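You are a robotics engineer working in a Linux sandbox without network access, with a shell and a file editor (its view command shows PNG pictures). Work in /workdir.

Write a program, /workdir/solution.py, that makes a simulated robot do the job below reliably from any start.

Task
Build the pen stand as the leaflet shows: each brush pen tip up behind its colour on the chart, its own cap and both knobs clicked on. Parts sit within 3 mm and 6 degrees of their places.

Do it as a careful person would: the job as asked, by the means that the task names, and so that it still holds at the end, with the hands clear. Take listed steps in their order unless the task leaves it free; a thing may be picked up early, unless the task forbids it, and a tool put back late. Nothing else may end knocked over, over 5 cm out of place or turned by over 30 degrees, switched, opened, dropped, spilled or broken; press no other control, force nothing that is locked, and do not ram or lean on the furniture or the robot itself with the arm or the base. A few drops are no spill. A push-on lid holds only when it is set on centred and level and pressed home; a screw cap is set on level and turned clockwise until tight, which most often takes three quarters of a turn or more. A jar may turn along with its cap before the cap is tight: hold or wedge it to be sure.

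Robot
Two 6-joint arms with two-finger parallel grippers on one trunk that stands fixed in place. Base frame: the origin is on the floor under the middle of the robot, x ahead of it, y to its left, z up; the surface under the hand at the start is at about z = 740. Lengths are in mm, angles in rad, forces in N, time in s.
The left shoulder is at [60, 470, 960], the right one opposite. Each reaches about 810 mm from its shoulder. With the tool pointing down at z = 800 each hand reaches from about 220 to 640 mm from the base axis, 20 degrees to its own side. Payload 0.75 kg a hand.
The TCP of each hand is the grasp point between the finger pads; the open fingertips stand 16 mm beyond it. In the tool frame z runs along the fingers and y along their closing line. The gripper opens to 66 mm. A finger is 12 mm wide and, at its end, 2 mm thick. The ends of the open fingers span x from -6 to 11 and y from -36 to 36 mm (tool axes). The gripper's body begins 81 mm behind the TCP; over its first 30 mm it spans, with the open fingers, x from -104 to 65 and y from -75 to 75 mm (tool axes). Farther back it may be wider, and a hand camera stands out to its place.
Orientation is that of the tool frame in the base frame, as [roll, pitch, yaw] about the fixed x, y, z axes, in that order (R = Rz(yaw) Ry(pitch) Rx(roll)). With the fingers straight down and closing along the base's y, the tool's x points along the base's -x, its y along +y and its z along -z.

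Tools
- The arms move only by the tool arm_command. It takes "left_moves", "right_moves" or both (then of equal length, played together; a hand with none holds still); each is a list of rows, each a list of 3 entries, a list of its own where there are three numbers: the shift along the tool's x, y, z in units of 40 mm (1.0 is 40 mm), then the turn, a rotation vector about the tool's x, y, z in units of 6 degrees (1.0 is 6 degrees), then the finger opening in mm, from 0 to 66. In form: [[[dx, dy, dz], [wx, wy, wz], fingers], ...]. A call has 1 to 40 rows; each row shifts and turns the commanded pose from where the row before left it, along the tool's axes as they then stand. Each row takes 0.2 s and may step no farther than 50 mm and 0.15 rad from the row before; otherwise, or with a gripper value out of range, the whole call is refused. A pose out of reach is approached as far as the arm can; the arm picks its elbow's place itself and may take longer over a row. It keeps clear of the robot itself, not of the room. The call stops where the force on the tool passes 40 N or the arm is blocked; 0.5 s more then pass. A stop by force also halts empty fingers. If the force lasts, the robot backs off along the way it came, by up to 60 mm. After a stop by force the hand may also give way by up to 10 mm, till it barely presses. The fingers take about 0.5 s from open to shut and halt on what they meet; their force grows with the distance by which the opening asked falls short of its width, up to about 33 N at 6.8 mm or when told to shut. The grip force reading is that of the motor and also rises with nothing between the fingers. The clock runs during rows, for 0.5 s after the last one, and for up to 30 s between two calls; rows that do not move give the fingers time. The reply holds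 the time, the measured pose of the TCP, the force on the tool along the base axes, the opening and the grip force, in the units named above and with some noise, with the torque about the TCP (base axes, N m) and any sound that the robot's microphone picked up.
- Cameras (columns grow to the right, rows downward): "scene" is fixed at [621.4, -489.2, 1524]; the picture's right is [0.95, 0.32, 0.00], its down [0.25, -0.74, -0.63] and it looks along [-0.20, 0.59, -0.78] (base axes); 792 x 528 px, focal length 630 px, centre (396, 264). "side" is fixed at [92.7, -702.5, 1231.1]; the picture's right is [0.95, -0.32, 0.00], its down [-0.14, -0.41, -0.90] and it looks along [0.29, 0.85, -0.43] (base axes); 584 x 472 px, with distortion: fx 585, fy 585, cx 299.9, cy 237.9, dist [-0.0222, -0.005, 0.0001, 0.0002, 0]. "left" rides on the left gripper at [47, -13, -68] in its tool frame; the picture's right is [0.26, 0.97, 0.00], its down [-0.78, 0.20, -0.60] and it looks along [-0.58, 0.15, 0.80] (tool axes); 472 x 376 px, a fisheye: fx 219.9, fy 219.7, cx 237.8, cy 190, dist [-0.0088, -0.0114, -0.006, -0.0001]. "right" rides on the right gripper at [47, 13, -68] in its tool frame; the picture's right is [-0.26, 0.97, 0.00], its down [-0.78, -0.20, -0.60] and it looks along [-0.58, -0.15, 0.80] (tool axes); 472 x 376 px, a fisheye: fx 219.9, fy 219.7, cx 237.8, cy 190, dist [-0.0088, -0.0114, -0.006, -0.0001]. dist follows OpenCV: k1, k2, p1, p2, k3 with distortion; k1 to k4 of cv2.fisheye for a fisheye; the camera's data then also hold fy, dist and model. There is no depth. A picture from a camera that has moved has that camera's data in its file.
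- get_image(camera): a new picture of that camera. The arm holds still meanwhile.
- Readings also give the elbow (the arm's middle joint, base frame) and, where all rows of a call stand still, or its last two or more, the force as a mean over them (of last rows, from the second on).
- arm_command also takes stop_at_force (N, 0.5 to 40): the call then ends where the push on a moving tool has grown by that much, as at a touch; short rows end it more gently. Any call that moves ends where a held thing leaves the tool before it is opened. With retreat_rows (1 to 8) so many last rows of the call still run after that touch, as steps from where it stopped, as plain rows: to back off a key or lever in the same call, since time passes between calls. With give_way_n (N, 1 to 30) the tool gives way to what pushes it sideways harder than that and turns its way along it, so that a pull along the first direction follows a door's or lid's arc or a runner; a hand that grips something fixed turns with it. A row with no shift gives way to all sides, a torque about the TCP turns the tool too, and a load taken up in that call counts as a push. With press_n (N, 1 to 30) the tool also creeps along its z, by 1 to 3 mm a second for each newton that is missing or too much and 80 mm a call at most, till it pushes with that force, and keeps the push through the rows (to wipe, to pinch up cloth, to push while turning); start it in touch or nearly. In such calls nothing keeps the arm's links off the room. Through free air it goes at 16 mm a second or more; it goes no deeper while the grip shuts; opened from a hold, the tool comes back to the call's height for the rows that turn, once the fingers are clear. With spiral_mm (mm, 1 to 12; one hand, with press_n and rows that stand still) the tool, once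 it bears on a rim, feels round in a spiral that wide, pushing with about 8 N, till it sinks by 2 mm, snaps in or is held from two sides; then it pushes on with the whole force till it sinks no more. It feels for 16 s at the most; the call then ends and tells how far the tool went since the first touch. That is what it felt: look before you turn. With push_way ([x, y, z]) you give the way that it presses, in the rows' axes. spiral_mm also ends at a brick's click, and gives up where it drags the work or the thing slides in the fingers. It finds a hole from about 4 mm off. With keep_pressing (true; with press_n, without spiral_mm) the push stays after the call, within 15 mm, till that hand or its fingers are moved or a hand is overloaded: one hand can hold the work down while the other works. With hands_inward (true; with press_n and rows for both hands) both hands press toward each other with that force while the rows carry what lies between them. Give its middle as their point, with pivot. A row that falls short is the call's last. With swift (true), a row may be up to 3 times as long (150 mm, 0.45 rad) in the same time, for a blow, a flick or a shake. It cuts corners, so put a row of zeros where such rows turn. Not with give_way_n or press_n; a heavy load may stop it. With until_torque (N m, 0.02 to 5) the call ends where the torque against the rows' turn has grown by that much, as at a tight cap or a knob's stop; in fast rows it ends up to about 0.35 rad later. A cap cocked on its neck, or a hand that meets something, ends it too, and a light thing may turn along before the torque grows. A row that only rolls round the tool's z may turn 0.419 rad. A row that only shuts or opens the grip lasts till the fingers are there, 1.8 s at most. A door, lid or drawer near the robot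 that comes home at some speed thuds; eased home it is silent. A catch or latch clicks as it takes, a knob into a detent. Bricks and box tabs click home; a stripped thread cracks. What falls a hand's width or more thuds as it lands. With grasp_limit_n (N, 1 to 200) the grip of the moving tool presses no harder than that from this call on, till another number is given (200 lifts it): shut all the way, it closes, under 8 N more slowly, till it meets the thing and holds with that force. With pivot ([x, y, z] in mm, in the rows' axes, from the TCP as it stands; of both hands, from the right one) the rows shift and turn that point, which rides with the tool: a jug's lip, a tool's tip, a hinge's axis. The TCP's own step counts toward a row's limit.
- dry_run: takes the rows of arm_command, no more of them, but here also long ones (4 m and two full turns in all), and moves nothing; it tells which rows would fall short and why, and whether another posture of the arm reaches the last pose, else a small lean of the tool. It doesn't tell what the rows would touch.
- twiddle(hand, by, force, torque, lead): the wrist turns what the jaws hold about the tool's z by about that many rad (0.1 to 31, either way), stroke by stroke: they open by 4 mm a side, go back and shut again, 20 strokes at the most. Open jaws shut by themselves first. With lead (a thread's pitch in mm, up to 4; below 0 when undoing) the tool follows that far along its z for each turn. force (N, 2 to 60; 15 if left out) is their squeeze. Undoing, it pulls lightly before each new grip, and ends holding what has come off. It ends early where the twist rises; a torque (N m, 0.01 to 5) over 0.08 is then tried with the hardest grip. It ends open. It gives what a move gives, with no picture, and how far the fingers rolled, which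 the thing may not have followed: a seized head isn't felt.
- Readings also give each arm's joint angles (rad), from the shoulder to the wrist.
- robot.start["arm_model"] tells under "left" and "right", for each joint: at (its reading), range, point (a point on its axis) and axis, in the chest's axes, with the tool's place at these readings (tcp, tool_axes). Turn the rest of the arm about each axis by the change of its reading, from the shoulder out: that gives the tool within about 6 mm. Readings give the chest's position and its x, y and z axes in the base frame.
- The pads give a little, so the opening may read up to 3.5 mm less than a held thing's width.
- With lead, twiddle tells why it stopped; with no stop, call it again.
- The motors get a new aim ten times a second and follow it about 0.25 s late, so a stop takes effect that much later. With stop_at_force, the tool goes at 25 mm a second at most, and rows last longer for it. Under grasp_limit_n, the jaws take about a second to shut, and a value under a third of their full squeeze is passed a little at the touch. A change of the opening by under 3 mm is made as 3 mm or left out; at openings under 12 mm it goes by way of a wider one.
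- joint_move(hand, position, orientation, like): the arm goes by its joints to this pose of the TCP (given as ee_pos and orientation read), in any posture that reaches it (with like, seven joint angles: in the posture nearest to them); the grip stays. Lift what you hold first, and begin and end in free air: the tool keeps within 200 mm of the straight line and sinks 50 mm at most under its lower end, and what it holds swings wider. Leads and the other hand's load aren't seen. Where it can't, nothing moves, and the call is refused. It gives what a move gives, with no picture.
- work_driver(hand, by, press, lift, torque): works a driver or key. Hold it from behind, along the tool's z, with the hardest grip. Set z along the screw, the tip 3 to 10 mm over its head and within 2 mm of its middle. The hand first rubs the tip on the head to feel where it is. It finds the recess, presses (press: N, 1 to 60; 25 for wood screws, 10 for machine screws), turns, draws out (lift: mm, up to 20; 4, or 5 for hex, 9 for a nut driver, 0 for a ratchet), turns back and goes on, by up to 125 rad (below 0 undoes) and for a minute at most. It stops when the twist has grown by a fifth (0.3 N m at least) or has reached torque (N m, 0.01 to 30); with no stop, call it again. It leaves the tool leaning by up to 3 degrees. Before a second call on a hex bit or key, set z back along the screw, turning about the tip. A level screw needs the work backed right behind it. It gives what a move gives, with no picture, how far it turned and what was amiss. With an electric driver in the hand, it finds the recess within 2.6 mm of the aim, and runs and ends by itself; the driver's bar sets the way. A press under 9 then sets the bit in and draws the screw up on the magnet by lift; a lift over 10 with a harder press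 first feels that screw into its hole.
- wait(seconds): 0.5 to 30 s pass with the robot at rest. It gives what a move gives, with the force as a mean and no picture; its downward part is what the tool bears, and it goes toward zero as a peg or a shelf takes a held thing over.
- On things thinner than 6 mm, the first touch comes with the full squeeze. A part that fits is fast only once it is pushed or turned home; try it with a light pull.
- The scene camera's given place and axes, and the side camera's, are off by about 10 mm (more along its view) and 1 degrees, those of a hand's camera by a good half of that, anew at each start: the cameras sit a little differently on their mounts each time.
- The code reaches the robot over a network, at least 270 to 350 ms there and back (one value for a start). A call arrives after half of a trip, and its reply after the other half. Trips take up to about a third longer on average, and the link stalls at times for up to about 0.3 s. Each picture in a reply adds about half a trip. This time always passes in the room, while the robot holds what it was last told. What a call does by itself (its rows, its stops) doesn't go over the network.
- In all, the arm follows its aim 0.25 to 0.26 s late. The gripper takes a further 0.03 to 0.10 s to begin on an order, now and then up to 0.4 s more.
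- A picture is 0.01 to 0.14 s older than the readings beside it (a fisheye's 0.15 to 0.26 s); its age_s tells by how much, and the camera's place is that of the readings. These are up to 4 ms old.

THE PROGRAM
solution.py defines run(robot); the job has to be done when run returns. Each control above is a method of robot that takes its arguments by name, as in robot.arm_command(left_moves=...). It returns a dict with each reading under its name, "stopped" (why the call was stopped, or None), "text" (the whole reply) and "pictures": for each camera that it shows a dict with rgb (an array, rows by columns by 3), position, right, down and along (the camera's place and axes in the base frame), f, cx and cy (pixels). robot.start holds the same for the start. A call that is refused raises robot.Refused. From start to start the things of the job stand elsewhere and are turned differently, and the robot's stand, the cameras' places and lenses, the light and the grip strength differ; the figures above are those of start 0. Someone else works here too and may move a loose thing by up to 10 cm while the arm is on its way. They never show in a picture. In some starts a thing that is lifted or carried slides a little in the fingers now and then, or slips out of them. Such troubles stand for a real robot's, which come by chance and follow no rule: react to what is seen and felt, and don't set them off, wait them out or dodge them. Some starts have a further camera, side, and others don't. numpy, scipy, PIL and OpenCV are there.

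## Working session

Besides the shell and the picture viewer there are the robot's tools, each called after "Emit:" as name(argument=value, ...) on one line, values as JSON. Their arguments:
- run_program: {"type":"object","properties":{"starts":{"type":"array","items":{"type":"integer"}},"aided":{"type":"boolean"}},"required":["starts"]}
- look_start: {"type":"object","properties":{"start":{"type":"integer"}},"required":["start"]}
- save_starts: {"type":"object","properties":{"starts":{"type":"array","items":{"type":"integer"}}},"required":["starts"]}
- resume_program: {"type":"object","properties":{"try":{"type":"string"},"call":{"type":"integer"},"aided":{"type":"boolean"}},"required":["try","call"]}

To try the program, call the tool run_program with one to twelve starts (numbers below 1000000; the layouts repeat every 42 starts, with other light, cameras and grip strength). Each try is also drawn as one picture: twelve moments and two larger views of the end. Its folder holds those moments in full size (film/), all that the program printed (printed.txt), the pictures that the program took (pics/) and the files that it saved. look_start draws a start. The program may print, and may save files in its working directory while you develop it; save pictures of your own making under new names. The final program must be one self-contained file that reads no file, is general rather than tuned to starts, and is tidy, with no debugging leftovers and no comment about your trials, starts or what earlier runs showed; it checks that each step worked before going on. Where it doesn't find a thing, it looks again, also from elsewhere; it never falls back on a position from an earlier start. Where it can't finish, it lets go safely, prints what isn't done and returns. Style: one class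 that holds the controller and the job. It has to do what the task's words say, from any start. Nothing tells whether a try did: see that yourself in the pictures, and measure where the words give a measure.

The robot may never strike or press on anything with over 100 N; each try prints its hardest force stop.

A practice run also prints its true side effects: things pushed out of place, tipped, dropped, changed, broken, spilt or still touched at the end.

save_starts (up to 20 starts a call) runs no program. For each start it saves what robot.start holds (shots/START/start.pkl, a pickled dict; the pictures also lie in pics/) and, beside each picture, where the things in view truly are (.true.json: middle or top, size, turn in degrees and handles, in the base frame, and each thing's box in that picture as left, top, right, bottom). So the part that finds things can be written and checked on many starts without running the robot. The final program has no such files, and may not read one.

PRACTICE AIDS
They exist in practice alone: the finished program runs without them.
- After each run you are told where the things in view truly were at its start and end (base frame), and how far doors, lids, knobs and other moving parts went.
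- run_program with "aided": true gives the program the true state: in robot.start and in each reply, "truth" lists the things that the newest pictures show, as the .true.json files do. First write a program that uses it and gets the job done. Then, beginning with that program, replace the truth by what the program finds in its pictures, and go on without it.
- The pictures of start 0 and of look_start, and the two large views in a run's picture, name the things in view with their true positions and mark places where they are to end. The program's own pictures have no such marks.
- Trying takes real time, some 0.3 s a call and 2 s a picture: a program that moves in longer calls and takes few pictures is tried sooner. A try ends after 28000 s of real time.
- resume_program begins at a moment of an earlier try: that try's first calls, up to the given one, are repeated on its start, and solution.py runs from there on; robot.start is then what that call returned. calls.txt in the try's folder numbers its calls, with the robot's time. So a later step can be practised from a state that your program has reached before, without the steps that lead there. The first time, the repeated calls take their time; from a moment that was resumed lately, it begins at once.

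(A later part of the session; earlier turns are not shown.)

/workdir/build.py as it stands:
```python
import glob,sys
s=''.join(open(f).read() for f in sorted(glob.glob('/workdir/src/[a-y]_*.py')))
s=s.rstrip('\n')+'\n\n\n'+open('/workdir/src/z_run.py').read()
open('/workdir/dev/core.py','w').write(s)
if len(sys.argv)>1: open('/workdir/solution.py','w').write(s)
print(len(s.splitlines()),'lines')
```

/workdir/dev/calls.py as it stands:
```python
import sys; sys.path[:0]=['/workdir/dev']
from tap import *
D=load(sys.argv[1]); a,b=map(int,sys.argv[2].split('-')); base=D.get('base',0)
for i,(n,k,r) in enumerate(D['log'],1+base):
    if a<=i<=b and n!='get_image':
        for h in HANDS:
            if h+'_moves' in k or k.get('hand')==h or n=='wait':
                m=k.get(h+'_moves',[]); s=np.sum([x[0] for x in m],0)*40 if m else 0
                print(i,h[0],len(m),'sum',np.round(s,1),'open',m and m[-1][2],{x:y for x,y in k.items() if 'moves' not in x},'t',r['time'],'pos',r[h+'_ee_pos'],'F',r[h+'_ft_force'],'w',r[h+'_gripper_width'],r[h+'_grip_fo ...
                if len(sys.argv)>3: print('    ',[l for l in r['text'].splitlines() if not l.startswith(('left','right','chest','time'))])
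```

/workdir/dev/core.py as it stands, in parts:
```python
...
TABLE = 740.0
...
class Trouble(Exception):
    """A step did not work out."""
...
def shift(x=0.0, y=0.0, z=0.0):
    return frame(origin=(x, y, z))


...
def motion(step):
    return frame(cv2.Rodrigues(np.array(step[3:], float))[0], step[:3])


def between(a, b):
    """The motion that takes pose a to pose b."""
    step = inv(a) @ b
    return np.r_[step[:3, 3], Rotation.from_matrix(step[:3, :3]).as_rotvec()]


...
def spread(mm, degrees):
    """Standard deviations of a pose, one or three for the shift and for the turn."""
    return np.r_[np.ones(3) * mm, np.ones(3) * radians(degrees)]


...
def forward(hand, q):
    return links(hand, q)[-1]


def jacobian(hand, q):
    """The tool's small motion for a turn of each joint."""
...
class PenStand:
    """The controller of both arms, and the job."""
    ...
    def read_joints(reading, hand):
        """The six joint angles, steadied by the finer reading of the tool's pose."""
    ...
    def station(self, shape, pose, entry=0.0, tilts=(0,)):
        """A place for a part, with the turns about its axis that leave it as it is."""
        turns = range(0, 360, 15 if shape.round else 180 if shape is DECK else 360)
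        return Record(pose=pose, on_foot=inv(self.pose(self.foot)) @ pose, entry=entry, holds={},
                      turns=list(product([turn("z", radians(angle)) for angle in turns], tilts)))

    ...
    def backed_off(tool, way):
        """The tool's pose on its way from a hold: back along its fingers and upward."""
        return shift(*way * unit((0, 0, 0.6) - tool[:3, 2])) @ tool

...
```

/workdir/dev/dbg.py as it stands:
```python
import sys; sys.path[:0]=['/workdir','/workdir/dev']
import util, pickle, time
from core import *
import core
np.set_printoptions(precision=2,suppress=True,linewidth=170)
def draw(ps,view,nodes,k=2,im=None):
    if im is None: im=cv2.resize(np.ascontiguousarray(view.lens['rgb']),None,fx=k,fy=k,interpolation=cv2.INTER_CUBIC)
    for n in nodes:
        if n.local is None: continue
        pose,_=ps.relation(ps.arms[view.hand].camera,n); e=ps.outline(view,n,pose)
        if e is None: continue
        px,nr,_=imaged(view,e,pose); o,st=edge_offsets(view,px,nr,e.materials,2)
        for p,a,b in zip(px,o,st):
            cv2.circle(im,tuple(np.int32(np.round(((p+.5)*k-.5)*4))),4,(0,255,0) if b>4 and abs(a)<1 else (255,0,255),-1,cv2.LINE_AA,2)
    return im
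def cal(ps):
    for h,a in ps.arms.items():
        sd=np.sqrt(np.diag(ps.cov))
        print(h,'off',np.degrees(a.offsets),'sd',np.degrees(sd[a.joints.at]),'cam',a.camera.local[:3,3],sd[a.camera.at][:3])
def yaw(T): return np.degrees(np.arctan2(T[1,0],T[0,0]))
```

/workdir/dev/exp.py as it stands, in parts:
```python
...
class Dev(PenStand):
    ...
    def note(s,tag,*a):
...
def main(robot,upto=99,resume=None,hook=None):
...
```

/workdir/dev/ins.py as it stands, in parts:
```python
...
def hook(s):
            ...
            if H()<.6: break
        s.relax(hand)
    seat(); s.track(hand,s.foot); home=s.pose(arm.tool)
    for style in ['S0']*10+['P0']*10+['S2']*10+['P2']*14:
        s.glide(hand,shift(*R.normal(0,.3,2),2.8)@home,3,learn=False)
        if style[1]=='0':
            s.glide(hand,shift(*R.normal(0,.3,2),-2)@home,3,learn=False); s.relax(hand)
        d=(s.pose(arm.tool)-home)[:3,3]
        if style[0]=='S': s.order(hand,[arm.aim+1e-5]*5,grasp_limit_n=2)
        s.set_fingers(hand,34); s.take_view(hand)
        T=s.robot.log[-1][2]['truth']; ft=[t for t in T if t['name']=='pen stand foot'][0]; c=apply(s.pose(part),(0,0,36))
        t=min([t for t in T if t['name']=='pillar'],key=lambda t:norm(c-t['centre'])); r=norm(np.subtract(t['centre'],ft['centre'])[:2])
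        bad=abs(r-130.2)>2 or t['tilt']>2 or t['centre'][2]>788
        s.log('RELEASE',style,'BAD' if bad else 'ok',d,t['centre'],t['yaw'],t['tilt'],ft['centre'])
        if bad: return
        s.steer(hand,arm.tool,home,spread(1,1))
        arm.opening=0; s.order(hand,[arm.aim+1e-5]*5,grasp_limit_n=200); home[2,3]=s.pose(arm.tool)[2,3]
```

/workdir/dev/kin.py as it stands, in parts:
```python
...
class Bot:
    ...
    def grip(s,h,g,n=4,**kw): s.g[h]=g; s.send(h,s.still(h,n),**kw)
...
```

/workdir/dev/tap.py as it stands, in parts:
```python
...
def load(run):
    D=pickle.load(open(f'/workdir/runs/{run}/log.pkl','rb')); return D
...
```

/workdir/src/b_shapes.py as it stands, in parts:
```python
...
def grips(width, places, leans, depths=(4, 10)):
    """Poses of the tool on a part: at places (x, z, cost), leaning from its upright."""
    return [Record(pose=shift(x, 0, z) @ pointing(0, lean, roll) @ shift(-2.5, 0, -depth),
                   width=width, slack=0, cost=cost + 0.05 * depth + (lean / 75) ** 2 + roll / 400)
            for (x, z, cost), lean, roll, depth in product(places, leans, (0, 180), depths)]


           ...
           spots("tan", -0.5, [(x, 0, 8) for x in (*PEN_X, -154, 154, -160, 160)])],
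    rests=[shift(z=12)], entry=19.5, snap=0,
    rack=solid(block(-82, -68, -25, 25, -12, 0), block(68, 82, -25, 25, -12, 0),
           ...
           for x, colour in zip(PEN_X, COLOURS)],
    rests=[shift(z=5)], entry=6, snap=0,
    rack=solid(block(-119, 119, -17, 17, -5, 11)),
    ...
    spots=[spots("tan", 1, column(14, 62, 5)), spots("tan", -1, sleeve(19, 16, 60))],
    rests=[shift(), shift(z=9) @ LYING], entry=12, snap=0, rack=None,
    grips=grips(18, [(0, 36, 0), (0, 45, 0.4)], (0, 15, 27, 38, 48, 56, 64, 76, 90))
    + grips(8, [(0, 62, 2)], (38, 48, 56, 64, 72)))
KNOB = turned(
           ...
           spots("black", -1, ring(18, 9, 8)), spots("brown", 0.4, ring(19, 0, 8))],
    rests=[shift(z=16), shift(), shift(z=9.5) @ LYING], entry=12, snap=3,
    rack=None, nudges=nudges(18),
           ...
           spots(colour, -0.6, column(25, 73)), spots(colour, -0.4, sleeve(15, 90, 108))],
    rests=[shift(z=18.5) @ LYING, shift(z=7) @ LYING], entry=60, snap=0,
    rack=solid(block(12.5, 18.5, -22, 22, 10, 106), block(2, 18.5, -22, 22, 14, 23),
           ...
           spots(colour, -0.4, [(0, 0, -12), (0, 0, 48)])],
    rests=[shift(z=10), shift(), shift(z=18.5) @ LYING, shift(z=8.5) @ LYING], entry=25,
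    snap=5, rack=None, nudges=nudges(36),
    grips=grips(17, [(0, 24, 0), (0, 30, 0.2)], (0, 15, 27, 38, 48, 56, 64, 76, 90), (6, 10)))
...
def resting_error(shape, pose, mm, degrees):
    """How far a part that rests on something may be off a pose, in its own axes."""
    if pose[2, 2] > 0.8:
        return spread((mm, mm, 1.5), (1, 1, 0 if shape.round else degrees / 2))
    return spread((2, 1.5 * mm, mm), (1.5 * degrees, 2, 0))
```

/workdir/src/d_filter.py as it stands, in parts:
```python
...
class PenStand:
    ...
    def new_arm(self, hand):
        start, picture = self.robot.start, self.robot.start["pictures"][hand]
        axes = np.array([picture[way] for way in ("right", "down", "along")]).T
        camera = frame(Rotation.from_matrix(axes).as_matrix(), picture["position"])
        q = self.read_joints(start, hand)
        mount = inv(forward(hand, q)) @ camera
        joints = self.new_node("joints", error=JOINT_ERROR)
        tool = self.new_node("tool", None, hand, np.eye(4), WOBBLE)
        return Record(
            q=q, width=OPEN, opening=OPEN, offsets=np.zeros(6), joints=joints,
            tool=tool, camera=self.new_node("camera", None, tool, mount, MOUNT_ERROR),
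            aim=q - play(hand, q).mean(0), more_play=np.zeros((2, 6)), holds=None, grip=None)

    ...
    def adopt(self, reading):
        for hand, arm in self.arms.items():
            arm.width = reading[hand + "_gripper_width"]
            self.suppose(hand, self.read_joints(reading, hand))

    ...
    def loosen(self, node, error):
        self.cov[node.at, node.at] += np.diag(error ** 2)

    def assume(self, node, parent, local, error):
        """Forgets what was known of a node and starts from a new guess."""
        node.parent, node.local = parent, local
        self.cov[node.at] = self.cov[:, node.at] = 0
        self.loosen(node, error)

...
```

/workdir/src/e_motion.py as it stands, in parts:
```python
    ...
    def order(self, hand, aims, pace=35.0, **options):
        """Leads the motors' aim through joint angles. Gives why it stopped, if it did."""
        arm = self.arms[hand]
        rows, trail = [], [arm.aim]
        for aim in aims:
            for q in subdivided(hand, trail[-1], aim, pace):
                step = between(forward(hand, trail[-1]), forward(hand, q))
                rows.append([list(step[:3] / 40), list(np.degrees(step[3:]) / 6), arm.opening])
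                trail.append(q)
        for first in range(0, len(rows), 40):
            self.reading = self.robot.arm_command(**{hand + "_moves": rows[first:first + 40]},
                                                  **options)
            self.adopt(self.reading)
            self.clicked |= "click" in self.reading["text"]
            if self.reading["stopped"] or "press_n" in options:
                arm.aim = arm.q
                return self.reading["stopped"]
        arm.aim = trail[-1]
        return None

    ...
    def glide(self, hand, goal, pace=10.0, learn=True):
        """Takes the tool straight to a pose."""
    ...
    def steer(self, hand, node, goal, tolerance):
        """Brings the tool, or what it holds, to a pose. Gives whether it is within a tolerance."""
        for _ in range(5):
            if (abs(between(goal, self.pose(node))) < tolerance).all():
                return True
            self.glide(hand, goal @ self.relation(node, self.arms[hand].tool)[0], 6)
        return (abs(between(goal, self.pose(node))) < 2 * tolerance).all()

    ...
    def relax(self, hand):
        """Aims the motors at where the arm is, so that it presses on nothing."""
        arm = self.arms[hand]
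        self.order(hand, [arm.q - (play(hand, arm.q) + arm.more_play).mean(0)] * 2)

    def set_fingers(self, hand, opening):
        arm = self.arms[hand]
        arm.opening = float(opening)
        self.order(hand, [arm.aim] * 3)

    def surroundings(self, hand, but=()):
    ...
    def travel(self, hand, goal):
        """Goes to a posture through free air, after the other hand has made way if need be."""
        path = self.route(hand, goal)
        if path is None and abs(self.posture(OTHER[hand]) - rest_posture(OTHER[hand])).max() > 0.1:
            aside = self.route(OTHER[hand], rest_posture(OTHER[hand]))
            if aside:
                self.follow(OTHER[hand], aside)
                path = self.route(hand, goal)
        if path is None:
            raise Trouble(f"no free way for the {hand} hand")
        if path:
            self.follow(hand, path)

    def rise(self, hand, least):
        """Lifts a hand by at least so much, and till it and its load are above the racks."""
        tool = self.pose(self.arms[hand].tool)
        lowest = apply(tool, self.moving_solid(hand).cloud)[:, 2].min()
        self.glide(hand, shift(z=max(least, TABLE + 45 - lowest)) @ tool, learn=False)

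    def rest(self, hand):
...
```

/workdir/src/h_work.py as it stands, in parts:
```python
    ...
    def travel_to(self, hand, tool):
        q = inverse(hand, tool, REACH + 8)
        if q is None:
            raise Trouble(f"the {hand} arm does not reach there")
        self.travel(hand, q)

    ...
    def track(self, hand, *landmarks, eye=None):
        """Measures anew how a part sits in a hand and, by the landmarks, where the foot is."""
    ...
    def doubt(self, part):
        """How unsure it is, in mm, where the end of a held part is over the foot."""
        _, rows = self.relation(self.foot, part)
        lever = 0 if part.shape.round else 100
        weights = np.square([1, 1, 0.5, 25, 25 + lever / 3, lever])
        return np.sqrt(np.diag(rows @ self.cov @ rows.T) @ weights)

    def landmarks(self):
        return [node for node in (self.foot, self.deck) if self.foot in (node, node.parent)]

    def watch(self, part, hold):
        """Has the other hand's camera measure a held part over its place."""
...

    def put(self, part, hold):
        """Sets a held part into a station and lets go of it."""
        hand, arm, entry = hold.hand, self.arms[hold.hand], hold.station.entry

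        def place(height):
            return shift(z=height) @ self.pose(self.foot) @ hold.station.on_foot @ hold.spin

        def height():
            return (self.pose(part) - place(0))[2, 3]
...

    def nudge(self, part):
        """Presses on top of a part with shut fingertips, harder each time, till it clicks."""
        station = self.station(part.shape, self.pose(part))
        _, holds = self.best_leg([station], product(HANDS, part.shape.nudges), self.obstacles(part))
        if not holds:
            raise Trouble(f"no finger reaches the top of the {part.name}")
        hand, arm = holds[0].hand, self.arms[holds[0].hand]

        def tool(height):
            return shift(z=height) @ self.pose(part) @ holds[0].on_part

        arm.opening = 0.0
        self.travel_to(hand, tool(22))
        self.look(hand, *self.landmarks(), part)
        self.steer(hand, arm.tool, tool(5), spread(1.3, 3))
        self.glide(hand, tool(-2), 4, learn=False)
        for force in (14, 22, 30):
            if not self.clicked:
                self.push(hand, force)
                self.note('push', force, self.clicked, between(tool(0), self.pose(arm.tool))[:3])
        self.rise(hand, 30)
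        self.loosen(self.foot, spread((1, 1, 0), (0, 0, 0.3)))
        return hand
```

Emit:
run_program(starts=[27,5,19,24], aided=true)

```text
start 27: the program ran to its end; ended at 502 s after 294 calls; force stops 0; side effects: none; picture: runs/018_start27/film.png
truly, at the start (base frame, mm): pen stand foot middle [462.0, 62.0, 752.0], turned -89.0 degrees; pillar middle [557.0, 8.0, 776.0], turned 56.0 degrees; pillar middle [500.0, -156.0, 776.0], turned -175.0 degrees; pen deck middle [363.0, -146.0, 756.0], turned -95.0 degrees; colour chart middle [559.0, 221.0, 765.0], turned -93.0 degrees; red brush pen middle [305.0, 132.0, 759.0], turned -85.0 degrees; orange brush pen middle [296.0, 240.0, 759.0], turned -85.0 degrees; yellow brush pen middle [312.0, 59.0, 759.0], turned -85.0 degrees; green brush pen middle [299.0, 204.0, 759.0], turned -85.0 degrees; blue brush pen middle [293.0, 274.0, 759.0], turned -85.0 degrees; purple brush pen middle [309.0, 95.0, 759.0], turned -85.0 degrees; pink brush pen middle [302.0, 167.0, 759.0], turned -85.0 degrees; pillar knob middle [488.0, -225.0, 765.0], turned -85.0 degrees; pillar knob middle [494.0, -285.0, 765.0], turned -85.0 degrees; red brush pen cap middle [250.0, -84.0, 768.0], turned -83.0 degrees; orange brush pen cap middle [265.0, -203.0, 768.0], turned -83.0 degrees
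truly, at the end (base frame, mm): pen stand foot middle [460.0, 60.0, 752.0], turned -90.0 degrees; pillar middle [557.0, 8.0, 776.0], turned 56.0 degrees; pillar middle [426.0, -115.0, 757.0], turned -25.0 degrees; pen deck middle [363.0, -146.0, 756.0], turned -95.0 degrees; colour chart middle [559.0, 221.0, 765.0], turned -93.0 degrees; red brush pen middle [305.0, 132.0, 759.0], turned -85.0 degrees; orange brush pen middle [296.0, 240.0, 759.0], turned -85.0 degrees; yellow brush pen middle [312.0, 59.0, 759.0], turned -85.0 degrees; green brush pen middle [299.0, 204.0, 759.0], turned -85.0 degrees; blue brush pen middle [293.0, 274.0, 759.0], turned -85.0 degrees; purple brush pen middle [309.0, 95.0, 759.0], turned -85.0 degrees; pink brush pen middle [302.0, 167.0, 759.0], turned -85.0 degrees; pillar knob middle [488.0, -225.0, 765.0], turned -85.0 degrees; pillar knob middle [494.0, -285.0, 765.0], turned -85.0 degrees; red brush pen cap middle [250.0, -84.0, 768.0], turned -83.0 degrees; orange brush pen cap middle [265.0, -203.0, 768.0], turned -83.0 degrees
calls 294 real 419 robot 369

start 5: the program ran to its end; ended at 411 s after 229 calls; force stops 0; side effects: none; picture: runs/018_start5/film.png
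truly, at the start (base frame, mm): pen stand foot middle [511.0, 113.0, 752.0], turned -87.0 degrees; pillar middle [490.0, -76.0, 776.0], turned -40.0 degrees; pillar middle [358.0, -279.0, 776.0], turned -30.0 degrees; pen deck middle [413.0, -107.0, 756.0], turned -89.0 degrees; colour chart middle [608.0, 264.0, 765.0], turned -90.0 degrees; red brush pen middle [347.0, 228.0, 759.0], turned -88.0 degrees; orange brush pen middle [344.0, 336.0, 759.0], turned -88.0 degrees; yellow brush pen middle [350.0, 155.0, 759.0], turned -88.0 degrees; green brush pen middle [345.0, 300.0, 759.0], turned -88.0 degrees; blue brush pen middle [343.0, 371.0, 759.0], turned -88.0 degrees; purple brush pen middle [349.0, 191.0, 759.0], turned -88.0 degrees; pink brush pen middle [346.0, 263.0, 759.0], turned -88.0 degrees; pillar knob middle [540.0, -183.0, 765.0], turned -69.0 degrees; pillar knob middle [562.0, -239.0, 765.0], turned -69.0 degrees; red brush pen cap middle [321.0, 10.0, 768.0], turned -88.0 degrees; orange brush pen cap middle [324.0, -110.0, 768.0], turned -88.0 degrees
truly, at the end (base frame, mm): pen stand foot middle [509.0, 112.0, 752.0], turned -88.0 degrees; pillar middle [490.0, -76.0, 776.0], turned -40.0 degrees; pillar middle [658.0, 17.0, 749.0], turned -50.0 degrees; pen deck middle [413.0, -107.0, 756.0], turned -89.0 degrees; colour chart middle [608.0, 264.0, 765.0], turned -90.0 degrees; red brush pen middle [347.0, 228.0, 759.0], turned -88.0 degrees; orange brush pen middle [344.0, 336.0, 759.0], turned -88.0 degrees; yellow brush pen middle [350.0, 155.0, 759.0], turned -88.0 degrees; green brush pen middle [345.0, 300.0, 759.0], turned -88.0 degrees; blue brush pen middle [343.0, 371.0, 759.0], turned -88.0 degrees; purple brush pen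 middle [349.0, 191.0, 759.0], turned -88.0 degrees; pink brush pen middle [346.0, 263.0, 759.0], turned -88.0 degrees; pillar knob middle [540.0, -183.0, 765.0], turned -69.0 degrees; pillar knob middle [562.0, -239.0, 765.0], turned -69.0 degrees; red brush pen cap middle [321.0, 10.0, 768.0], turned -88.0 degrees; orange brush pen cap middle [324.0, -110.0, 768.0], turned -88.0 degrees
calls 229 real 350 robot 301

start 19: the program ran to its end; ended at 484 s after 280 calls; force stops 0; side effects: pen pillar0 on the floor; picture: runs/018_start19/film.png
truly, at the start (base frame, mm): pen stand foot middle [565.0, 100.0, 752.0], turned -89.0 degrees; pillar middle [517.0, -305.0, 776.0], turned -81.0 degrees; pillar middle [660.0, -302.0, 776.0], turned -94.0 degrees; pen deck middle [470.0, -129.0, 756.0], turned -85.0 degrees; colour chart middle [677.0, 214.0, 765.0], turned -91.0 degrees; red brush pen middle [412.0, 188.0, 759.0], turned -107.0 degrees; orange brush pen middle [443.0, 292.0, 759.0], turned -107.0 degrees; yellow brush pen middle [391.0, 118.0, 759.0], turned -107.0 degrees; green brush pen middle [433.0, 257.0, 759.0], turned -107.0 degrees; blue brush pen middle [454.0, 325.0, 759.0], turned -107.0 degrees; purple brush pen middle [401.0, 153.0, 759.0], turned -107.0 degrees; pink brush pen middle [422.0, 222.0, 759.0], turned -107.0 degrees; pillar knob middle [571.0, -143.0, 765.0], turned -78.0 degrees; pillar knob middle [584.0, -201.0, 765.0], turned -78.0 degrees; red brush pen cap middle [379.0, -85.0, 758.0], turned 162.0 degrees; orange brush pen cap middle [359.0, -204.0, 768.0], turned -91.0 degrees
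truly, at the end (base frame, mm): pen stand foot middle [566.0, 101.0, 752.0], turned -88.0 degrees; pillar middle [-388.0, 416.0, 12.0], turned -155.0 degrees; pillar middle [660.0, -302.0, 776.0], turned -94.0 degrees; pen deck middle [470.0, -129.0, 756.0], turned -85.0 degrees; colour chart middle [677.0, 214.0, 765.0], turned -91.0 degrees; red brush pen middle [412.0, 188.0, 759.0], turned -107.0 degrees; orange brush pen middle [443.0, 292.0, 759.0], turned -107.0 degrees; yellow brush pen middle [391.0, 118.0, 759.0], turned -107.0 degrees; green brush pen middle [433.0, 257.0, 759.0], turned -107.0 degrees; blue brush pen middle [454.0, 325.0, 759.0], turned -107.0 degrees; purple brush pen middle [401.0, 153.0, 759.0], turned -107.0 degrees; pink brush pen middle [422.0, 222.0, 759.0], turned -107.0 degrees; pillar knob middle [571.0, -143.0, 765.0], turned -78.0 degrees; pillar knob middle [584.0, -201.0, 765.0], turned -78.0 degrees; red brush pen cap middle [379.0, -85.0, 758.0], turned 162.0 degrees; orange brush pen cap middle [359.0, -204.0, 768.0], turned -91.0 degrees
calls 280 real 399 robot 350

start 24: the program ran to its end; ended at 371 s after 206 calls; force stops 0; side effects: none; picture: runs/018_start24/film.png
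truly, at the start (base frame, mm): pen stand foot middle [561.0, 92.0, 752.0], turned -94.0 degrees; pillar middle [453.0, -312.0, 776.0], turned -96.0 degrees; pillar middle [640.0, 87.0, 776.0], turned -150.0 degrees; pen deck middle [462.0, -89.0, 756.0], turned -89.0 degrees; colour chart middle [662.0, 269.0, 765.0], turned -91.0 degrees; red brush pen middle [415.0, 176.0, 759.0], turned -100.0 degrees; orange brush pen middle [434.0, 282.0, 759.0], turned -100.0 degrees; yellow brush pen middle [401.0, 104.0, 759.0], turned -100.0 degrees; green brush pen middle [428.0, 247.0, 759.0], turned -100.0 degrees; blue brush pen middle [440.0, 317.0, 759.0], turned -100.0 degrees; purple brush pen middle [408.0, 140.0, 759.0], turned -100.0 degrees; pink brush pen middle [421.0, 210.0, 759.0], turned -100.0 degrees; pillar knob middle [596.0, -143.0, 765.0], turned -120.0 degrees; pillar knob middle [566.0, -195.0, 765.0], turned -120.0 degrees; red brush pen cap middle [381.0, -74.0, 768.0], turned -89.0 degrees; orange brush pen cap middle [383.0, -194.0, 768.0], turned -89.0 degrees
truly, at the end (base frame, mm): pen stand foot middle [582.0, 94.0, 752.0], turned -100.0 degrees; pillar middle [419.0, -463.0, 749.0], turned 171.0 degrees; pillar middle [640.0, 87.0, 776.0], turned -150.0 degrees; pen deck middle [462.0, -89.0, 756.0], turned -89.0 degrees; colour chart middle [691.0, 273.0, 765.0], turned -84.0 degrees; red brush pen middle [415.0, 176.0, 759.0], turned -100.0 degrees; orange brush pen middle [434.0, 282.0, 759.0], turned -100.0 degrees; yellow brush pen middle [401.0, 104.0, 759.0], turned -100.0 degrees; green brush pen middle [428.0, 247.0, 759.0], turned -100.0 degrees; blue brush pen middle [440.0, 317.0, 759.0], turned -100.0 degrees; purple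 brush pen middle [408.0, 140.0, 759.0], turned -100.0 degrees; pink brush pen middle [421.0, 210.0, 759.0], turned -100.0 degrees; pillar knob middle [596.0, -143.0, 765.0], turned -120.0 degrees; pillar knob middle [566.0, -195.0, 765.0], turned -120.0 degrees; red brush pen cap middle [381.0, -74.0, 768.0], turned -89.0 degrees; orange brush pen cap middle [383.0, -194.0, 768.0], turned -89.0 degrees
calls 206 real 324 robot 274
```

```bash
cd /workdir && for s in 27 5 19 24; do echo "## $s"; grep RESULT runs/018_start$s/notes.txt | awk '{printf "%s:%s ",$3,$5}'; echo; grep RELEASE runs/018_start$s/notes.txt | awk '{printf "%s ",$3}'; echo; grep -E 'RELEASE' runs/018_start$s/notes.txt | tail -5; grep TEXT runs/018_start$s/notes.txt | tail -3; grep track runs/018_start$s/notes.txt | sed -n '1p;$p' | cut -c1-150; done
```

```text
## 27
peck:11.20 zig3:11.20 zig5:11.90 peck:11.80 zig3:11.60 zig5:11.00 peck:11.90 zig3:10.80 zig5:11.60 peck:11.90 zig3:11.90 zig5:9.60 peck:11.00 zig3:12.10 zig5:11.80 peck:9.70 zig3:12.30 zig5:11.40 
S0 S0 S0 S0 S0 S0 S0 S0 S0 S0 P0 P0 P0 P0 P0 P0 P0 P0 P0 P0 S2 
[269] RELEASE P0 ok [-1.0 0.5 -0.1] [469.0, -70.0, 787.0] -168.00 0 [460.0, 60.0, 752.0]
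[277] RELEASE P0 ok [-0.5 0.3 -0.6] [470.0, -70.0, 787.0] -167.00 0 [460.0, 60.0, 752.0]
[283] RELEASE P0 ok [0.3 0.9 0.1] [470.0, -70.0, 787.0] -168.00 0 [460.0, 60.0, 752.0]
[289] RELEASE P0 ok [0.2 1.0 -0.4] [470.0, -70.0, 787.0] -167.00 0 [460.0, 60.0, 752.0]
[294] RELEASE S2 BAD [-0.2 1.0 2.4] [426.0, -115.0, 757.0] -25.00 113 [460.0, 60.0, 752.0]
[53]  track r [0.74, 0.74, 0.67] [1.5 -0.4 0.0 -0.2 1.8 -0.0] doubt 0.96 w 16.60 true [499, -156, 821] t0 est [501.2 -152.4 819.5]
[148]  track r 0.75 [0.69, 0.67, 0.61] [-7.8 -0.2 3.2 0.2 19.5 -0.0] doubt 0.54 w 16.60 true [470, -69, 788] t2 est [472.8 -65.1 787.6]
## 5
peck:12.10 zig3:12.30 zig5:12.20 peck:10.00 zig3:12.40 zig5:12.40 peck:7.70 zig3:9.10 zig5:9.50 peck:8.80 zig3:9.30 zig5:10.60 peck:12.50 zig3:7.90 zig5:12.40 peck:12.10 zig3:5.80 zig5:13.10 
S0 S0 S0 S0 S0 S0 S0 S0 S0 
[201] RELEASE S0 ok [-0.2 0.4 -0.4] [522.0, -17.0, 787.0] -101.00 0 [509.0, 112.0, 752.0]
[208] RELEASE S0 ok [-0.4 0.7 -0.4] [522.0, -17.0, 787.0] -100.00 0 [509.0, 112.0, 752.0]
[215] RELEASE S0 ok [-0.3 1.0 -0.3] [522.0, -17.0, 787.0] -100.00 0 [509.0, 112.0, 752.0]
[222] RELEASE S0 ok [-0.0 1.0 0.2] [522.0, -17.0, 787.0] -99.00 0 [509.0, 112.0, 752.0]
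[229] RELEASE S0 BAD [-0.6 0.3 -0.0] [490.0, -76.0, 776.0] -40.00 0 [509.0, 112.0, 752.0]
[51]  track r [0.94] [-1.5 -0.2 1.8 0.1 1.0 -0.0] doubt 0.98 w 16.60 true [356, -279, 819] t0 est [363.1 -275.6 819.6]
[163]  track r 0.97 [0.85, 0.83, 0.73] [-4.5 -0.3 0.1 0.3 8.2 0.0] doubt 0.47 w 16.60 true [522, -17, 787] t1 est [528.8 -12.4 787.2]
## 19
peck:11.70 zig3:10.50 zig5:10.40 peck:10.50 zig3:8.50 zig5:10.10 peck:11.40 zig3:11.40 zig5:10.90 peck:11.10 zig3:10.80 zig5:7.20 peck:11.70 zig3:11.90 zig5:7.80 peck:14.20 zig3:4.90 zig5:6.40 
S0 S0 S0 S0 S0 S0 S0 S0 S0 S0 P0 P0 P0 
[243] RELEASE S0 ok [0.2 0.3 -0.8] [577.0, -28.0, 787.0] -122.00 0 [565.0, 101.0, 752.0]
[254] RELEASE S0 ok [-0.3 -0.0 -0.0] [576.0, -29.0, 787.0] -122.00 0 [565.0, 101.0, 752.0]
[260] RELEASE P0 ok [-0.3 1.1 -0.3] [575.0, -29.0, 787.0] -122.00 0 [564.0, 101.0, 752.0]
[269] RELEASE P0 ok [-0.4 0.7 -1.5] [575.0, -29.0, 787.0] -125.00 0 [564.0, 101.0, 752.0]
[280] RELEASE P0 BAD [1.6 1.2 1.5] [660.0, -302.0, 776.0] -94.00 0 [566.0, 101.0, 752.0]
[279]    TEXT ['heard: thud']
[52]  track r [0.87, 0.81, 0.65] [-0.1 -0.1 -0.3 0.2 1.4 -0.0] doubt 1.04 w 16.60 true [518, -305, 819] t0 est [509.3 -302.0 819.5]
[161]  track r 0.90 [0.83, 0.82, 0.74] [-10.0 0.0 2.4 0.5 20.0 0.1] doubt 0.63 w 16.60 true [575, -30, 788] t0 est [567.9 -26.7 789.0]
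## 24
peck:11.10 zig3:11.50 zig5:9.50 peck:12.20 zig3:8.00 zig5:12.20 peck:12.40 zig3:9.90 zig5:12.20 peck:7.90 zig3:8.50 zig5:7.30 peck:11.50 zig3:7.20 zig5:9.60 peck:7.30 zig3:8.50 zig5:11.30 
S0 S0 S0 S0 S0 S0 S0 
[176] RELEASE S0 ok [-0.6 1.1 -0.7] [554.0, -40.0, 787.0] -154.00 0 [558.0, 91.0, 752.0]
[183] RELEASE S0 ok [-0.2 2.3 -0.2] [553.0, -39.0, 787.0] -151.00 0 [558.0, 91.0, 752.0]
[191] RELEASE S0 ok [-0.8 1.3 -1.3] [554.0, -39.0, 787.0] -151.00 0 [558.0, 91.0, 752.0]
[198] RELEASE S0 ok [1.0 2.3 1.9] [553.0, -39.0, 787.0] -152.00 0 [558.0, 91.0, 752.0]
[206] RELEASE S0 BAD [4.0 -3.8 1.1] [640.0, 87.0, 776.0] -150.00 0 [582.0, 94.0, 752.0]
[205]    TEXT ['heard: thud, thud']
[53]  track r [0.81, 0.79, 0.71] [-0.1 -0.3 0.5 0.1 0.3 -0.0] doubt 1.05 w 16.40 true [453, -311, 819] t0 est [455.5 -307.7 819.8]
[155]  track r 0.96 [0.84, 0.83, 0.74] [-7.7 -0.2 2.8 0.2 16.0 0.0] doubt 0.62 w 16.40 true [554, -39, 787] t0 est [559.7 -35.0 788.7]
```

```bash
cd /workdir && for a in "5 216-229" "24 192-206" "19 268-280" "27 284-294"; do set -- $a; echo "## $1"; python3 dev/calls.py 018_start$1 $2 | sed 's/grasp_limit_n/lim/' | cut -c1-175; done; pip list 2>/dev/null | grep -i -E 'mujoco|bullet|torch|numba'
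```

```text
## 5
216 r 5 sum [0. 0. 0.] open 0 {'lim': 200} t 391.6 pos [525.0, -18.6, 789.6] F [1.5, 1.0, 0.0] w 16.6 32.3 
217 r 3 sum [ -6.9  -4.1 -10.2] open 0 {} t 393.1 pos [523.8, -20.3, 790.0] F [2.9, 3.0, -5.0] w 16.6 31.7 
218 r 4 sum [18.7  2.2 19.7] open 0 {} t 394.8 pos [525.1, -18.8, 789.5] F [-0.3, 0.0, 4.6] w 16.6 32.2 
219 r 2 sum [-12.2   1.8  -9.9] open 0 {} t 396.1 pos [525.1, -18.8, 789.8] F [1.8, 1.6, 0.7] w 16.6 31.6 
220 r 5 sum [0. 0. 0.] open 0 {'lim': 2} t 397.9 pos [525.1, -18.7, 789.9] F [1.2, 0.8, -0.1] w 17.2 3.6 
221 r 3 sum [ 0.  0. -0.] open 34.0 {} t 399.6 pos [524.7, -18.8, 790.2] F [1.6, 0.8, -1.3] w 34.2 0.0 
223 r 5 sum [0. 0. 0.] open 0 {'lim': 200} t 402.2 pos [524.8, -18.7, 790.5] F [1.0, 1.3, -1.0] w 16.4 32.1 
224 r 3 sum [ -6.7  -3.8 -10.9] open 0 {} t 403.7 pos [524.2, -19.8, 790.7] F [4.5, 5.6, -4.7] w 16.4 32.1 
225 r 4 sum [18.6  2.  19.8] open 0 {} t 405.4 pos [524.4, -19.7, 790.7] F [-3.4, -3.1, 4.9] w 16.4 31.9 
226 r 2 sum [-11.3   1.8 -10.7] open 0 {} t 406.7 pos [524.5, -19.6, 790.5] F [4.2, 3.6, 0.8] w 16.4 31.6 
227 r 5 sum [0. 0. 0.] open 0 {'lim': 2} t 408.5 pos [524.5, -19.5, 790.6] F [2.6, 1.4, -1.4] w 17.2 4.0 
228 r 3 sum [0. 0. 0.] open 34.0 {} t 410.2 pos [524.5, -19.5, 790.8] F [2.2, 2.2, -1.0] w 34.2 0.2 
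## 24
192 r 5 sum [0. 0. 0.] open 0 {'lim': 200} t 350.3 pos [558.7, -41.0, 792.5] F [-1.6, -0.5, 0.4] w 16.4 32.5 
193 r 3 sum [-15.6  -2.2 -10.4] open 0 {} t 351.8 pos [558.7, -40.8, 793.3] F [2.3, 2.4, -2.3] w 16.4 33.0 
194 r 4 sum [25.3 -0.7 17.8] open 0 {} t 353.4 pos [559.5, -39.8, 794.5] F [-1.5, -1.6, 5.1] w 16.4 33.2 
195 r 2 sum [-13.3   2.4  -8.9] open 0 {} t 354.6 pos [559.4, -39.7, 794.4] F [3.5, 2.3, 0.1] w 16.4 33.4 
196 r 5 sum [0. 0. 0.] open 0 {'lim': 2} t 356.5 pos [559.4, -39.8, 794.4] F [4.3, 2.6, -1.2] w 17.2 4.4 
197 r 3 sum [ 0.  0. -0.] open 34.0 {} t 358.6 pos [559.3, -39.8, 794.4] F [1.4, 0.8, -0.6] w 34.2 0.1 
199 r 2 sum [ 7.3 -0.9  0.5] open 34.0 {} t 360.3 pos [557.8, -41.9, 792.1] F [2.2, 2.5, -1.7] w 34.2 0.1 
200 r 5 sum [0. 0. 0.] open 0 {'lim': 200} t 362.6 pos [560.5, -46.3, 792.5] F [3.3, 0.7, -0.1] w 16.4 33.2 
201 r 4 sum [-19.3   1.8 -10. ] open 0 {} t 364.2 pos [560.8, -46.2, 793.4] F [-0.9, -3.5, -4.5] w 16.4 33.6 
202 r 5 sum [29.4  0.4 17.9] open 0 {} t 366.0 pos [562.1, -45.8, 793.7] F [-3.8, -6.2, 8.1] w 16.4 32.8 
203 r 2 sum [-15.1  -7.5  -9.6] open 0 {} t 367.3 pos [562.3, -45.8, 793.6] F [-3.7, -2.0, -0.6] w 16.4 32.6 
204 r 5 sum [0. 0. 0.] open 0 {'lim': 2} t 369.1 pos [562.3, -45.8, 793.6] F [-1.4, -0.4, 0.0] w 17.2 4.7 
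205 r 3 sum [-0.  0.  0.] open 34.0 {} t 370.8 pos [562.3, -45.6, 793.9] F [-0.9, -1.4, -0.8] w 34.2 0.0 
## 19
268 r 3 sum [ 0.  0. -0.] open 34.0 {} t 468.2 pos [568.4, -23.1, 794.2] F [0.1, 0.7, -0.4] w 33.6 0.0 
270 r 2 sum [-8.1 -3.  -7.1] open 34.0 {} t 470.0 pos [568.2, -23.6, 794.7] F [4.0, 4.1, -3.5] w 33.6 0.0 
271 r 2 sum [-0.2 -0.4 -0.2] open 34.0 {} t 471.2 pos [569.1, -23.6, 796.7] F [5.2, 4.3, -2.6] w 33.6 0.1 
272 r 3 sum [22.5  6.5 12.6] open 34.0 {} t 472.7 pos [567.5, -24.5, 793.7] F [0.7, -0.1, 2.2] w 33.6 0.1 
273 r 3 sum [-19.6  -1.7  -7.4] open 34.0 {} t 474.3 pos [570.0, -24.1, 796.5] F [-3.3, -1.4, -0.3] w 33.6 0.1 
274 r 2 sum [-3.   0.8 -5.3] open 34.0 {} t 475.6 pos [567.0, -24.6, 793.8] F [6.7, 4.4, -3.5] w 33.6 0.2 
275 r 5 sum [0. 0. 0.] open 0 {'lim': 200} t 477.7 pos [566.5, -24.3, 794.3] F [3.2, 3.0, 0.1] w 16.6 27.1 
276 r 3 sum [ 2.7 -1.6  4.3] open 0 {} t 479.2 pos [567.3, -23.9, 796.1] F [-6.4, -5.4, -0.6] w 16.6 26.8 
277 r 4 sum [13.9  2.8  9.3] open 0 {} t 481.0 pos [569.6, -22.2, 795.6] F [-10.4, -8.4, 8.7] w 16.6 26.4 
278 r 2 sum [-11.1  -3.6  -6.6] open 0 {} t 482.2 pos [569.8, -22.2, 795.7] F [-4.8, -3.5, 1.2] w 16.6 27.2 
279 r 3 sum [-0. -0.  0.] open 34.0 {} t 483.7 pos [569.2, -21.7, 795.7] F [-2.8, -1.3, 0.6] w 33.6 0.0 
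## 27
284 r 5 sum [0. 0. 0.] open 0 {'lim': 200} t 487.0 pos [467.5, -63.8, 796.3] F [0.7, 0.4, -0.3] w 16.6 27.5 
285 r 4 sum [-10.   -1.6  -9.2] open 0 {} t 488.7 pos [467.1, -64.2, 798.6] F [0.5, 0.4, -3.4] w 16.6 27.3 
286 r 5 sum [20.8  1.7 15.7] open 0 {} t 490.5 pos [467.2, -64.2, 796.0] F [0.1, -1.4, 3.3] w 16.6 27.2 
287 r 2 sum [-10.9   0.2  -6.8] open 0 {} t 491.8 pos [467.3, -64.2, 795.9] F [0.7, 0.9, -0.9] w 16.6 26.5 
288 r 3 sum [0. 0. 0.] open 34.0 {} t 493.4 pos [467.0, -63.9, 796.1] F [1.8, 1.6, -1.6] w 33.7 0.1 
290 r 5 sum [0. 0. 0.] open 0 {'lim': 200} t 496.0 pos [466.9, -63.8, 796.3] F [1.2, 1.7, -1.4] w 16.6 26.5 
291 r 3 sum [-10.2  -0.4  -8.9] open 0 {} t 497.4 pos [467.1, -64.2, 798.7] F [0.7, 0.8, -3.3] w 16.6 26.8 
292 r 5 sum [0. 0. 0.] open 0 {'lim': 2} t 499.3 pos [467.1, -64.2, 799.6] F [2.1, 2.1, -1.9] w 17.4 3.2 
293 r 3 sum [0. 0. 0.] open 34.0 {} t 501.0 pos [467.9, -63.8, 800.8] F [2.6, 3.0, -3.3] w 34.4 0.1 
```

```bash
cd /workdir && for a in 122-128 207-213 285-291 352-357; do python3 dev/calls.py 017_start27 $a 1 | grep -v '^     \[\]' | cut -c1-330; echo; done
```

```text
122 r 4 sum [11.1  1.8 21.1] open 0.0 {} t 226.7 pos [472.7, -64.3, 802.5] F [0.1, -2.0, 2.1] w 16.6 27.3 
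123 r 2 sum [0. 0. 0.] open 0.0 {'press_n': 4, 'spiral_mm': 2.5, 'push_way': [np.float64(0.27860515210584225), np.float64(-0.0007092796271737209), np.float64(0.9604054696546094)]} t 245.4 pos [473.6, -64.2, 790.9] F [-3.2, -0.5, 4.4] w 16.6 27.3 
     ['the right tool went since the first touch: [0.6, -0.7, -0.7]']
124 r 3 sum [ -7.9   0.9 -12.8] open 0.0 {} t 246.8 pos [473.7, -65.3, 792.8] F [-1.1, 3.4, -2.7] w 16.6 27.4 
125 r 2 sum [ 2.3 -2.3  2.1] open 0.0 {} t 248.1 pos [473.8, -65.3, 792.7] F [-2.1, 4.4, 1.1] w 16.6 26.2 
127 r 4 sum [ -9.5  -3.8 -27.5] open 0.0 {} t 250.6 pos [487.9, -82.5, 811.4] F [1.1, 0.9, -3.4] w 16.6 27.0 

207 r 3 sum [ 1.5 -2.1  4.8] open 0.0 {} t 361.9 pos [472.6, -70.1, 803.2] F [-5.1, -4.9, 3.2] w 16.6 26.8 
208 r 2 sum [0. 0. 0.] open 0.0 {'press_n': 4, 'spiral_mm': 2.5, 'push_way': [np.float64(0.29169404784785713), np.float64(0.007129657570732996), np.float64(0.9564851020444888)]} t 365.4 pos [473.9, -67.6, 789.8] F [-1.8, -2.1, 3.9] w 16.6 26.9 stopped in row 2 (right hand): it sank and bears again, or i
     ['the right tool went since the first touch: [1.0, 1.8, -12.9]', 'stopped in row 2 (right hand): it sank and bears again, or is held from two sides; the commanded pose is now the measured one']
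209 r 3 sum [ -9.5  17.  -19.3] open 0.0 {} t 366.9 pos [471.5, -67.0, 795.0] F [6.6, 2.9, -4.8] w 16.6 27.3 
210 r 2 sum [ 0.2 -0.3  3. ] open 0.0 {} t 368.1 pos [471.5, -67.0, 795.3] F [2.8, -1.6, -4.9] w 16.6 26.9 
212 r 3 sum [ -5.2  -5.6 -21.8] open 0.0 {} t 370.5 pos [464.4, -58.3, 819.3] F [4.9, 6.1, -2.7] w 16.6 26.6 

285 r 3 sum [-1.5  1.3  4.2] open 0.0 {} t 473.8 pos [469.3, -68.1, 805.0] F [-3.4, -2.5, 1.6] w 16.6 27.2 
286 r 2 sum [ 0.  0. -0.] open 0.0 {'press_n': 4, 'spiral_mm': 2.5, 'push_way': [np.float64(0.28705605991154454), np.float64(-0.0063673402152872385), np.float64(0.957892622085922)]} t 492.4 pos [470.5, -67.4, 791.8] F [-5.9, -1.3, 10.2] w 16.6 27.8 
     ['the right tool went since the first touch: [-0.3, -0.6, -0.6]']
287 r 3 sum [ -9.3   0.3 -15.7] open 0.0 {} t 493.9 pos [470.9, -68.1, 792.6] F [-1.5, 2.9, -3.7] w 16.6 27.2 
288 r 2 sum [ 6.7 -1.3 11. ] open 0.0 {} t 495.1 pos [471.0, -68.2, 792.7] F [-2.4, 4.0, 3.1] w 16.6 27.2 
290 r 4 sum [ -8.4   3.  -28.4] open 0.0 {} t 497.7 pos [468.6, -70.3, 802.7] F [3.7, 7.8, -6.7] w 16.6 26.3 

352 r 4 sum [16.  -1.7 20.2] open 0.0 {} t 585.4 pos [468.7, -72.1, 804.7] F [-1.3, 0.1, 5.9] w 16.6 26.5 
353 r 2 sum [0. 0. 0.] open 0.0 {'press_n': 4, 'spiral_mm': 2.5, 'push_way': [np.float64(0.41027962113380473), np.float64(-0.0016340593853642618), np.float64(0.9119583117293392)]} t 590.9 pos [469.4, -71.6, 791.7] F [-1.6, -1.3, 1.1] w 16.6 27.0 stopped in row 2 (right hand): it sank and bears again, or i
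     ['the right tool went since the first touch: [1.0, 0.5, -12.7]', 'stopped in row 2 (right hand): it sank and bears again, or is held from two sides; the commanded pose is now the measured one']
354 r 4 sum [-18.4  17.5 -20.1] open 0.0 {} t 592.6 pos [466.4, -70.3, 798.3] F [4.4, -0.6, -5.7] w 16.6 26.7 
355 r 2 sum [6.7 1.9 2.8] open 0.0 {} t 594.0 pos [465.8, -70.1, 798.9] F [6.4, 1.9, -4.8] w 16.6 27.1 
357 r 3 sum [-14.1  -4.2 -35.6] open 0.0 {} t 596.3 pos [455.3, -58.7, 839.1] F [3.4, 3.3, -2.8] w 16.6 27.1 
```

```bash
cd /workdir && cat > dev/stiff.py <<'E'
import sys; sys.path[:0]=['/workdir/dev']
from tap import *
for run in sys.argv[1:]:
    D=load(run); prev=None; X=[];Y=[]
    for n,k,r in D['log'][60:]:
        if n!='arm_command' or 'right_moves' not in k: continue
        q=PenStand.read_joints(r,'right'); T=forward('right',q); J=jacobian('right',q)
        w=np.r_[T[:3,:3].T@r['right_ft_force'],T[:3,:3].T@np.array(r['right_ft_torque'])*1000]; tau=-J.T@w
        M=np.eye(4)
        for a,b,_ in k['right_moves']: M=M@motion(np.r_[np.array(a)*40,np.radians(np.array(b)*6)])
        st=between(np.eye(4),M)
        if prev is not None and 'press_n' not in k and norm(st[:3])<40 and abs(q-prev[0]).max()<.02:
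            X.append(np.linalg.solve(J,st)-(q-prev[0])); Y.append(tau-prev[1])
        prev=q,tau
    X=np.array(X);Y=np.array(Y)
    K=(X*Y).sum(0)/(X*X).sum(0); print(run,len(X),'K',(K/1000).round(),'rms x deg',np.degrees(X.std(0)).round(2),'res Nm',((Y-X*K).std(0)/1000).round(2))
E
python3 dev/stiff.py 018_start27 018_start5 018_start19 018_start24 017_start27
```

```text
018_start27 136 K [ 38. 115. 138.   0.  35.   0.] rms x deg [0.12 1.02 0.36 0.46 0.27 0.48] res Nm [0.45 1.   0.76 0.06 0.5  0.04]
018_start5 108 K [ 66.  74. 135.   0.  41.   3.] rms x deg [0.14 1.32 0.36 0.23 0.32 0.28] res Nm [0.44 1.16 1.07 0.1  1.03 0.04]
018_start19 105 K [ 26.  80. 111.  -1.  52.   1.] rms x deg [0.15 1.28 0.46 0.53 0.27 0.59] res Nm [0.63 1.4  1.17 0.09 0.92 0.05]
018_start24 79 K [ 69.  87. 120.  -0.  46.   1.] rms x deg [0.16 1.32 0.33 0.52 0.35 0.55] res Nm [0.6  1.05 0.87 0.07 0.61 0.05]
017_start27 122 K [ 47.  53. 170.   4.  14.  -1.] rms x deg [0.21 0.84 0.37 0.21 0.34 0.21] res Nm [0.43 1.28 1.17 0.13 0.99 0.03]
```

```bash
cd /workdir && python3 - <<'E'
s=open('src/h_work.py').read()
a=s.index('    def put(self, part, hold):'); b=s.index('    def nudge(self, part):')
s=s[:a]+'''    def seat_of(self, hold, height=0.0):
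        """The pose of a held part at a height over its station."""
        return shift(z=height) @ self.pose(self.foot) @ hold.station.on_foot @ hold.spin

    def height(self, part, hold):
        return (self.pose(part) - self.seat_of(hold))[2, 3]

    def lower(self, part, hold, height):
        """Takes a held part down to a height over its station, unless something is in the way."""
        self.glide(hold.hand, self.seat_of(hold, height) @ inv(part.local), 5, learn=False)
        self.note('down', part, self.seat_of(hold))

    def put(self, part, hold):
        """Sets a held part into a station and lets go of it."""
        hand, entry = hold.hand, hold.station.entry
        self.loosen(self.foot, spread((0.4, 0.4, 0), (0, 0, 0.1)))
        self.travel_to(hand, self.seat_of(hold, entry + 25) @ inv(part.local))
        self.track(hand, *self.landmarks())
        if abs(between(hold.grip.pose, inv(part.local)) / spread(4, 6)).max() > 1:
            raise Trouble(f"the {part.name} slid in the fingers")
        self.glide(hand, self.seat_of(hold, entry + 10) @ inv(part.local))
        self.track(hand, *self.landmarks())
        if entry:
            self.insert(part, hold)
        else:
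            self.lower(part, hold, -1)
        self.release(hand, hold.gape)

    def insert(self, part, hold):
        """Leads a held part into or onto its seat, feeling round each rim that it meets."""
        hand, entry = hold.hand, hold.station.entry
        if self.doubt(part) > 1.0:
            self.watch(part, hold)
        tolerance = spread((0.8, 0.8, 2), (0.9, 0.9, 3 if part.shape.round else 0.35))
        self.steer(hand, part, self.seat_of(hold, entry + 4), tolerance)
        self.note('above', part, self.seat_of(hold, entry + 4))
        self.clicked = False
        for rim in part.shape.rims:
            if self.height(part, hold) > rim + 10:
                self.lower(part, hold, rim + 3)
            self.lower(part, hold, rim - 7)
            if self.height(part, hold) > rim - 2.5:
                self.feel_in(hand)
                self.note('felt', part, self.seat_of(hold))
            if self.height(part, hold) > rim - 2.5:
                raise Trouble(f"the {part.name} does not go in")
        for beyond in (3, 7):
            if self.height(part, hold) > 0.7 and not self.clicked:
                self.lower(part, hold, -beyond)
        self.relax(hand)
        self.loosen(self.foot, spread((0.5, 0.5, 0), (0, 0, 0.15)))
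        self.track(hand, *self.landmarks())
        self.note('in', part, self.seat_of(hold))
        if self.height(part, hold) > part.shape.snap + 3:
            raise Trouble(f"the {part.name} does not go home")

    def feel_in(self, hand):
        """Searches round a rim under light pressure till the held part sinks in."""
        arm = self.arms[hand]
        down = -self.pose(arm.tool)[2, :3]
        arm.adrift = not self.order(hand, [arm.aim] * 2, press_n=4, spiral_mm=3,
                                    push_way=down.tolist())
        self.loosen(self.foot, spread((0.6, 0.6, 0), (0, 0, 0.2)))
        self.track(hand, *self.landmarks())

    def release(self, hand, gape):
        """Eases the grip so that the part settles, opens the fingers and backs off."""
        arm = self.arms[hand]
        part, pose = arm.holds, self.pose(arm.holds)
        self.set_fingers(hand, 0, 2)
        self.set_fingers(hand, arm.grip.width + gape)
        arm.holds = None
        self.assume(part, None, pose, resting_error(part.shape, pose, 2, 3))
        self.glide(hand, self.backed_off(self.pose(arm.tool), 55), learn=False)

'''+s[b:]
open('src/h_work.py','w').write(s)
s=open('src/e_motion.py').read()
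s=s.replace('''    def set_fingers(self, hand, opening):
        arm = self.arms[hand]
        arm.opening = float(opening)
        self.order(hand, [arm.aim] * 3)
''','''    def set_fingers(self, hand, opening, squeeze=200):
        arm = self.arms[hand]
        arm.opening = float(opening)
        self.order(hand, [arm.aim + 1e-5] * 4, grasp_limit_n=squeeze)

    def anchor(self, hand):
        """Gives the motors a known aim again after a search has left it adrift."""
        arm = self.arms[hand]
        tool = forward(hand, arm.q)
        arm.aim, arm.adrift = arm.q, False
        self.reading = self.robot.joint_move(
            hand=hand, position=tool[:3, 3].tolist(), like=np.insert(arm.q, 2, 0).tolist(),
            orientation=Rotation.from_matrix(tool[:3, :3]).as_euler("xyz").tolist())
        self.adopt(self.reading)
''')
s=s.replace('''        self.glide(hand, shift(z=max(least, TABLE + 45 - lowest)) @ tool, learn=False)
''','''        self.glide(hand, shift(z=max(least, TABLE + 45 - lowest)) @ tool, learn=False)
''')
s=s.replace('''        """Goes to a posture through free air, after the other hand has made way if need be."""
''','''        """Goes to a posture through free air, after the other hand has made way if need be."""
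        if self.arms[hand].adrift:
            self.anchor(hand)
''')
s=s.replace("arm.aim = arm.q\n                return","arm.aim, arm.more_play = arm.q, 0.5 * arm.more_play\n                return")
open('src/e_motion.py','w').write(s)
s=open('src/d_filter.py').read()
s=s.replace("holds=None, grip=None)","holds=None, grip=None,\n            adrift=False)")
open('src/d_filter.py','w').write(s)
s=open('src/b_shapes.py').read()
s=s.replace("entry=19.5, snap=0,","entry=19.5, rims=[19.5], snap=0,").replace("entry=6, snap=0,","entry=6, rims=[6], snap=0,").replace("LYING], entry=12, snap=0,","LYING], entry=12, rims=[12], snap=0,").replace("entry=12, snap=3,","entry=12, rims=[11], snap=3,").replace("entry=60, snap=0,","entry=60, rims=[60, 12], snap=0,").replace("entry=25,\n","entry=25, rims=[],\n")
s=s.replace("grips(8, [(0, 62, 2)]","grips(8, [(0, 63, 12)]")
open('src/b_shapes.py','w').write(s)
E
python3 build.py; cat > solution.py <<'E'
import sys; sys.path[:0]=['/workdir/dev']
from exp import *
def run(robot): main(robot,upto=8)
E
```

```text
1729 lines
```

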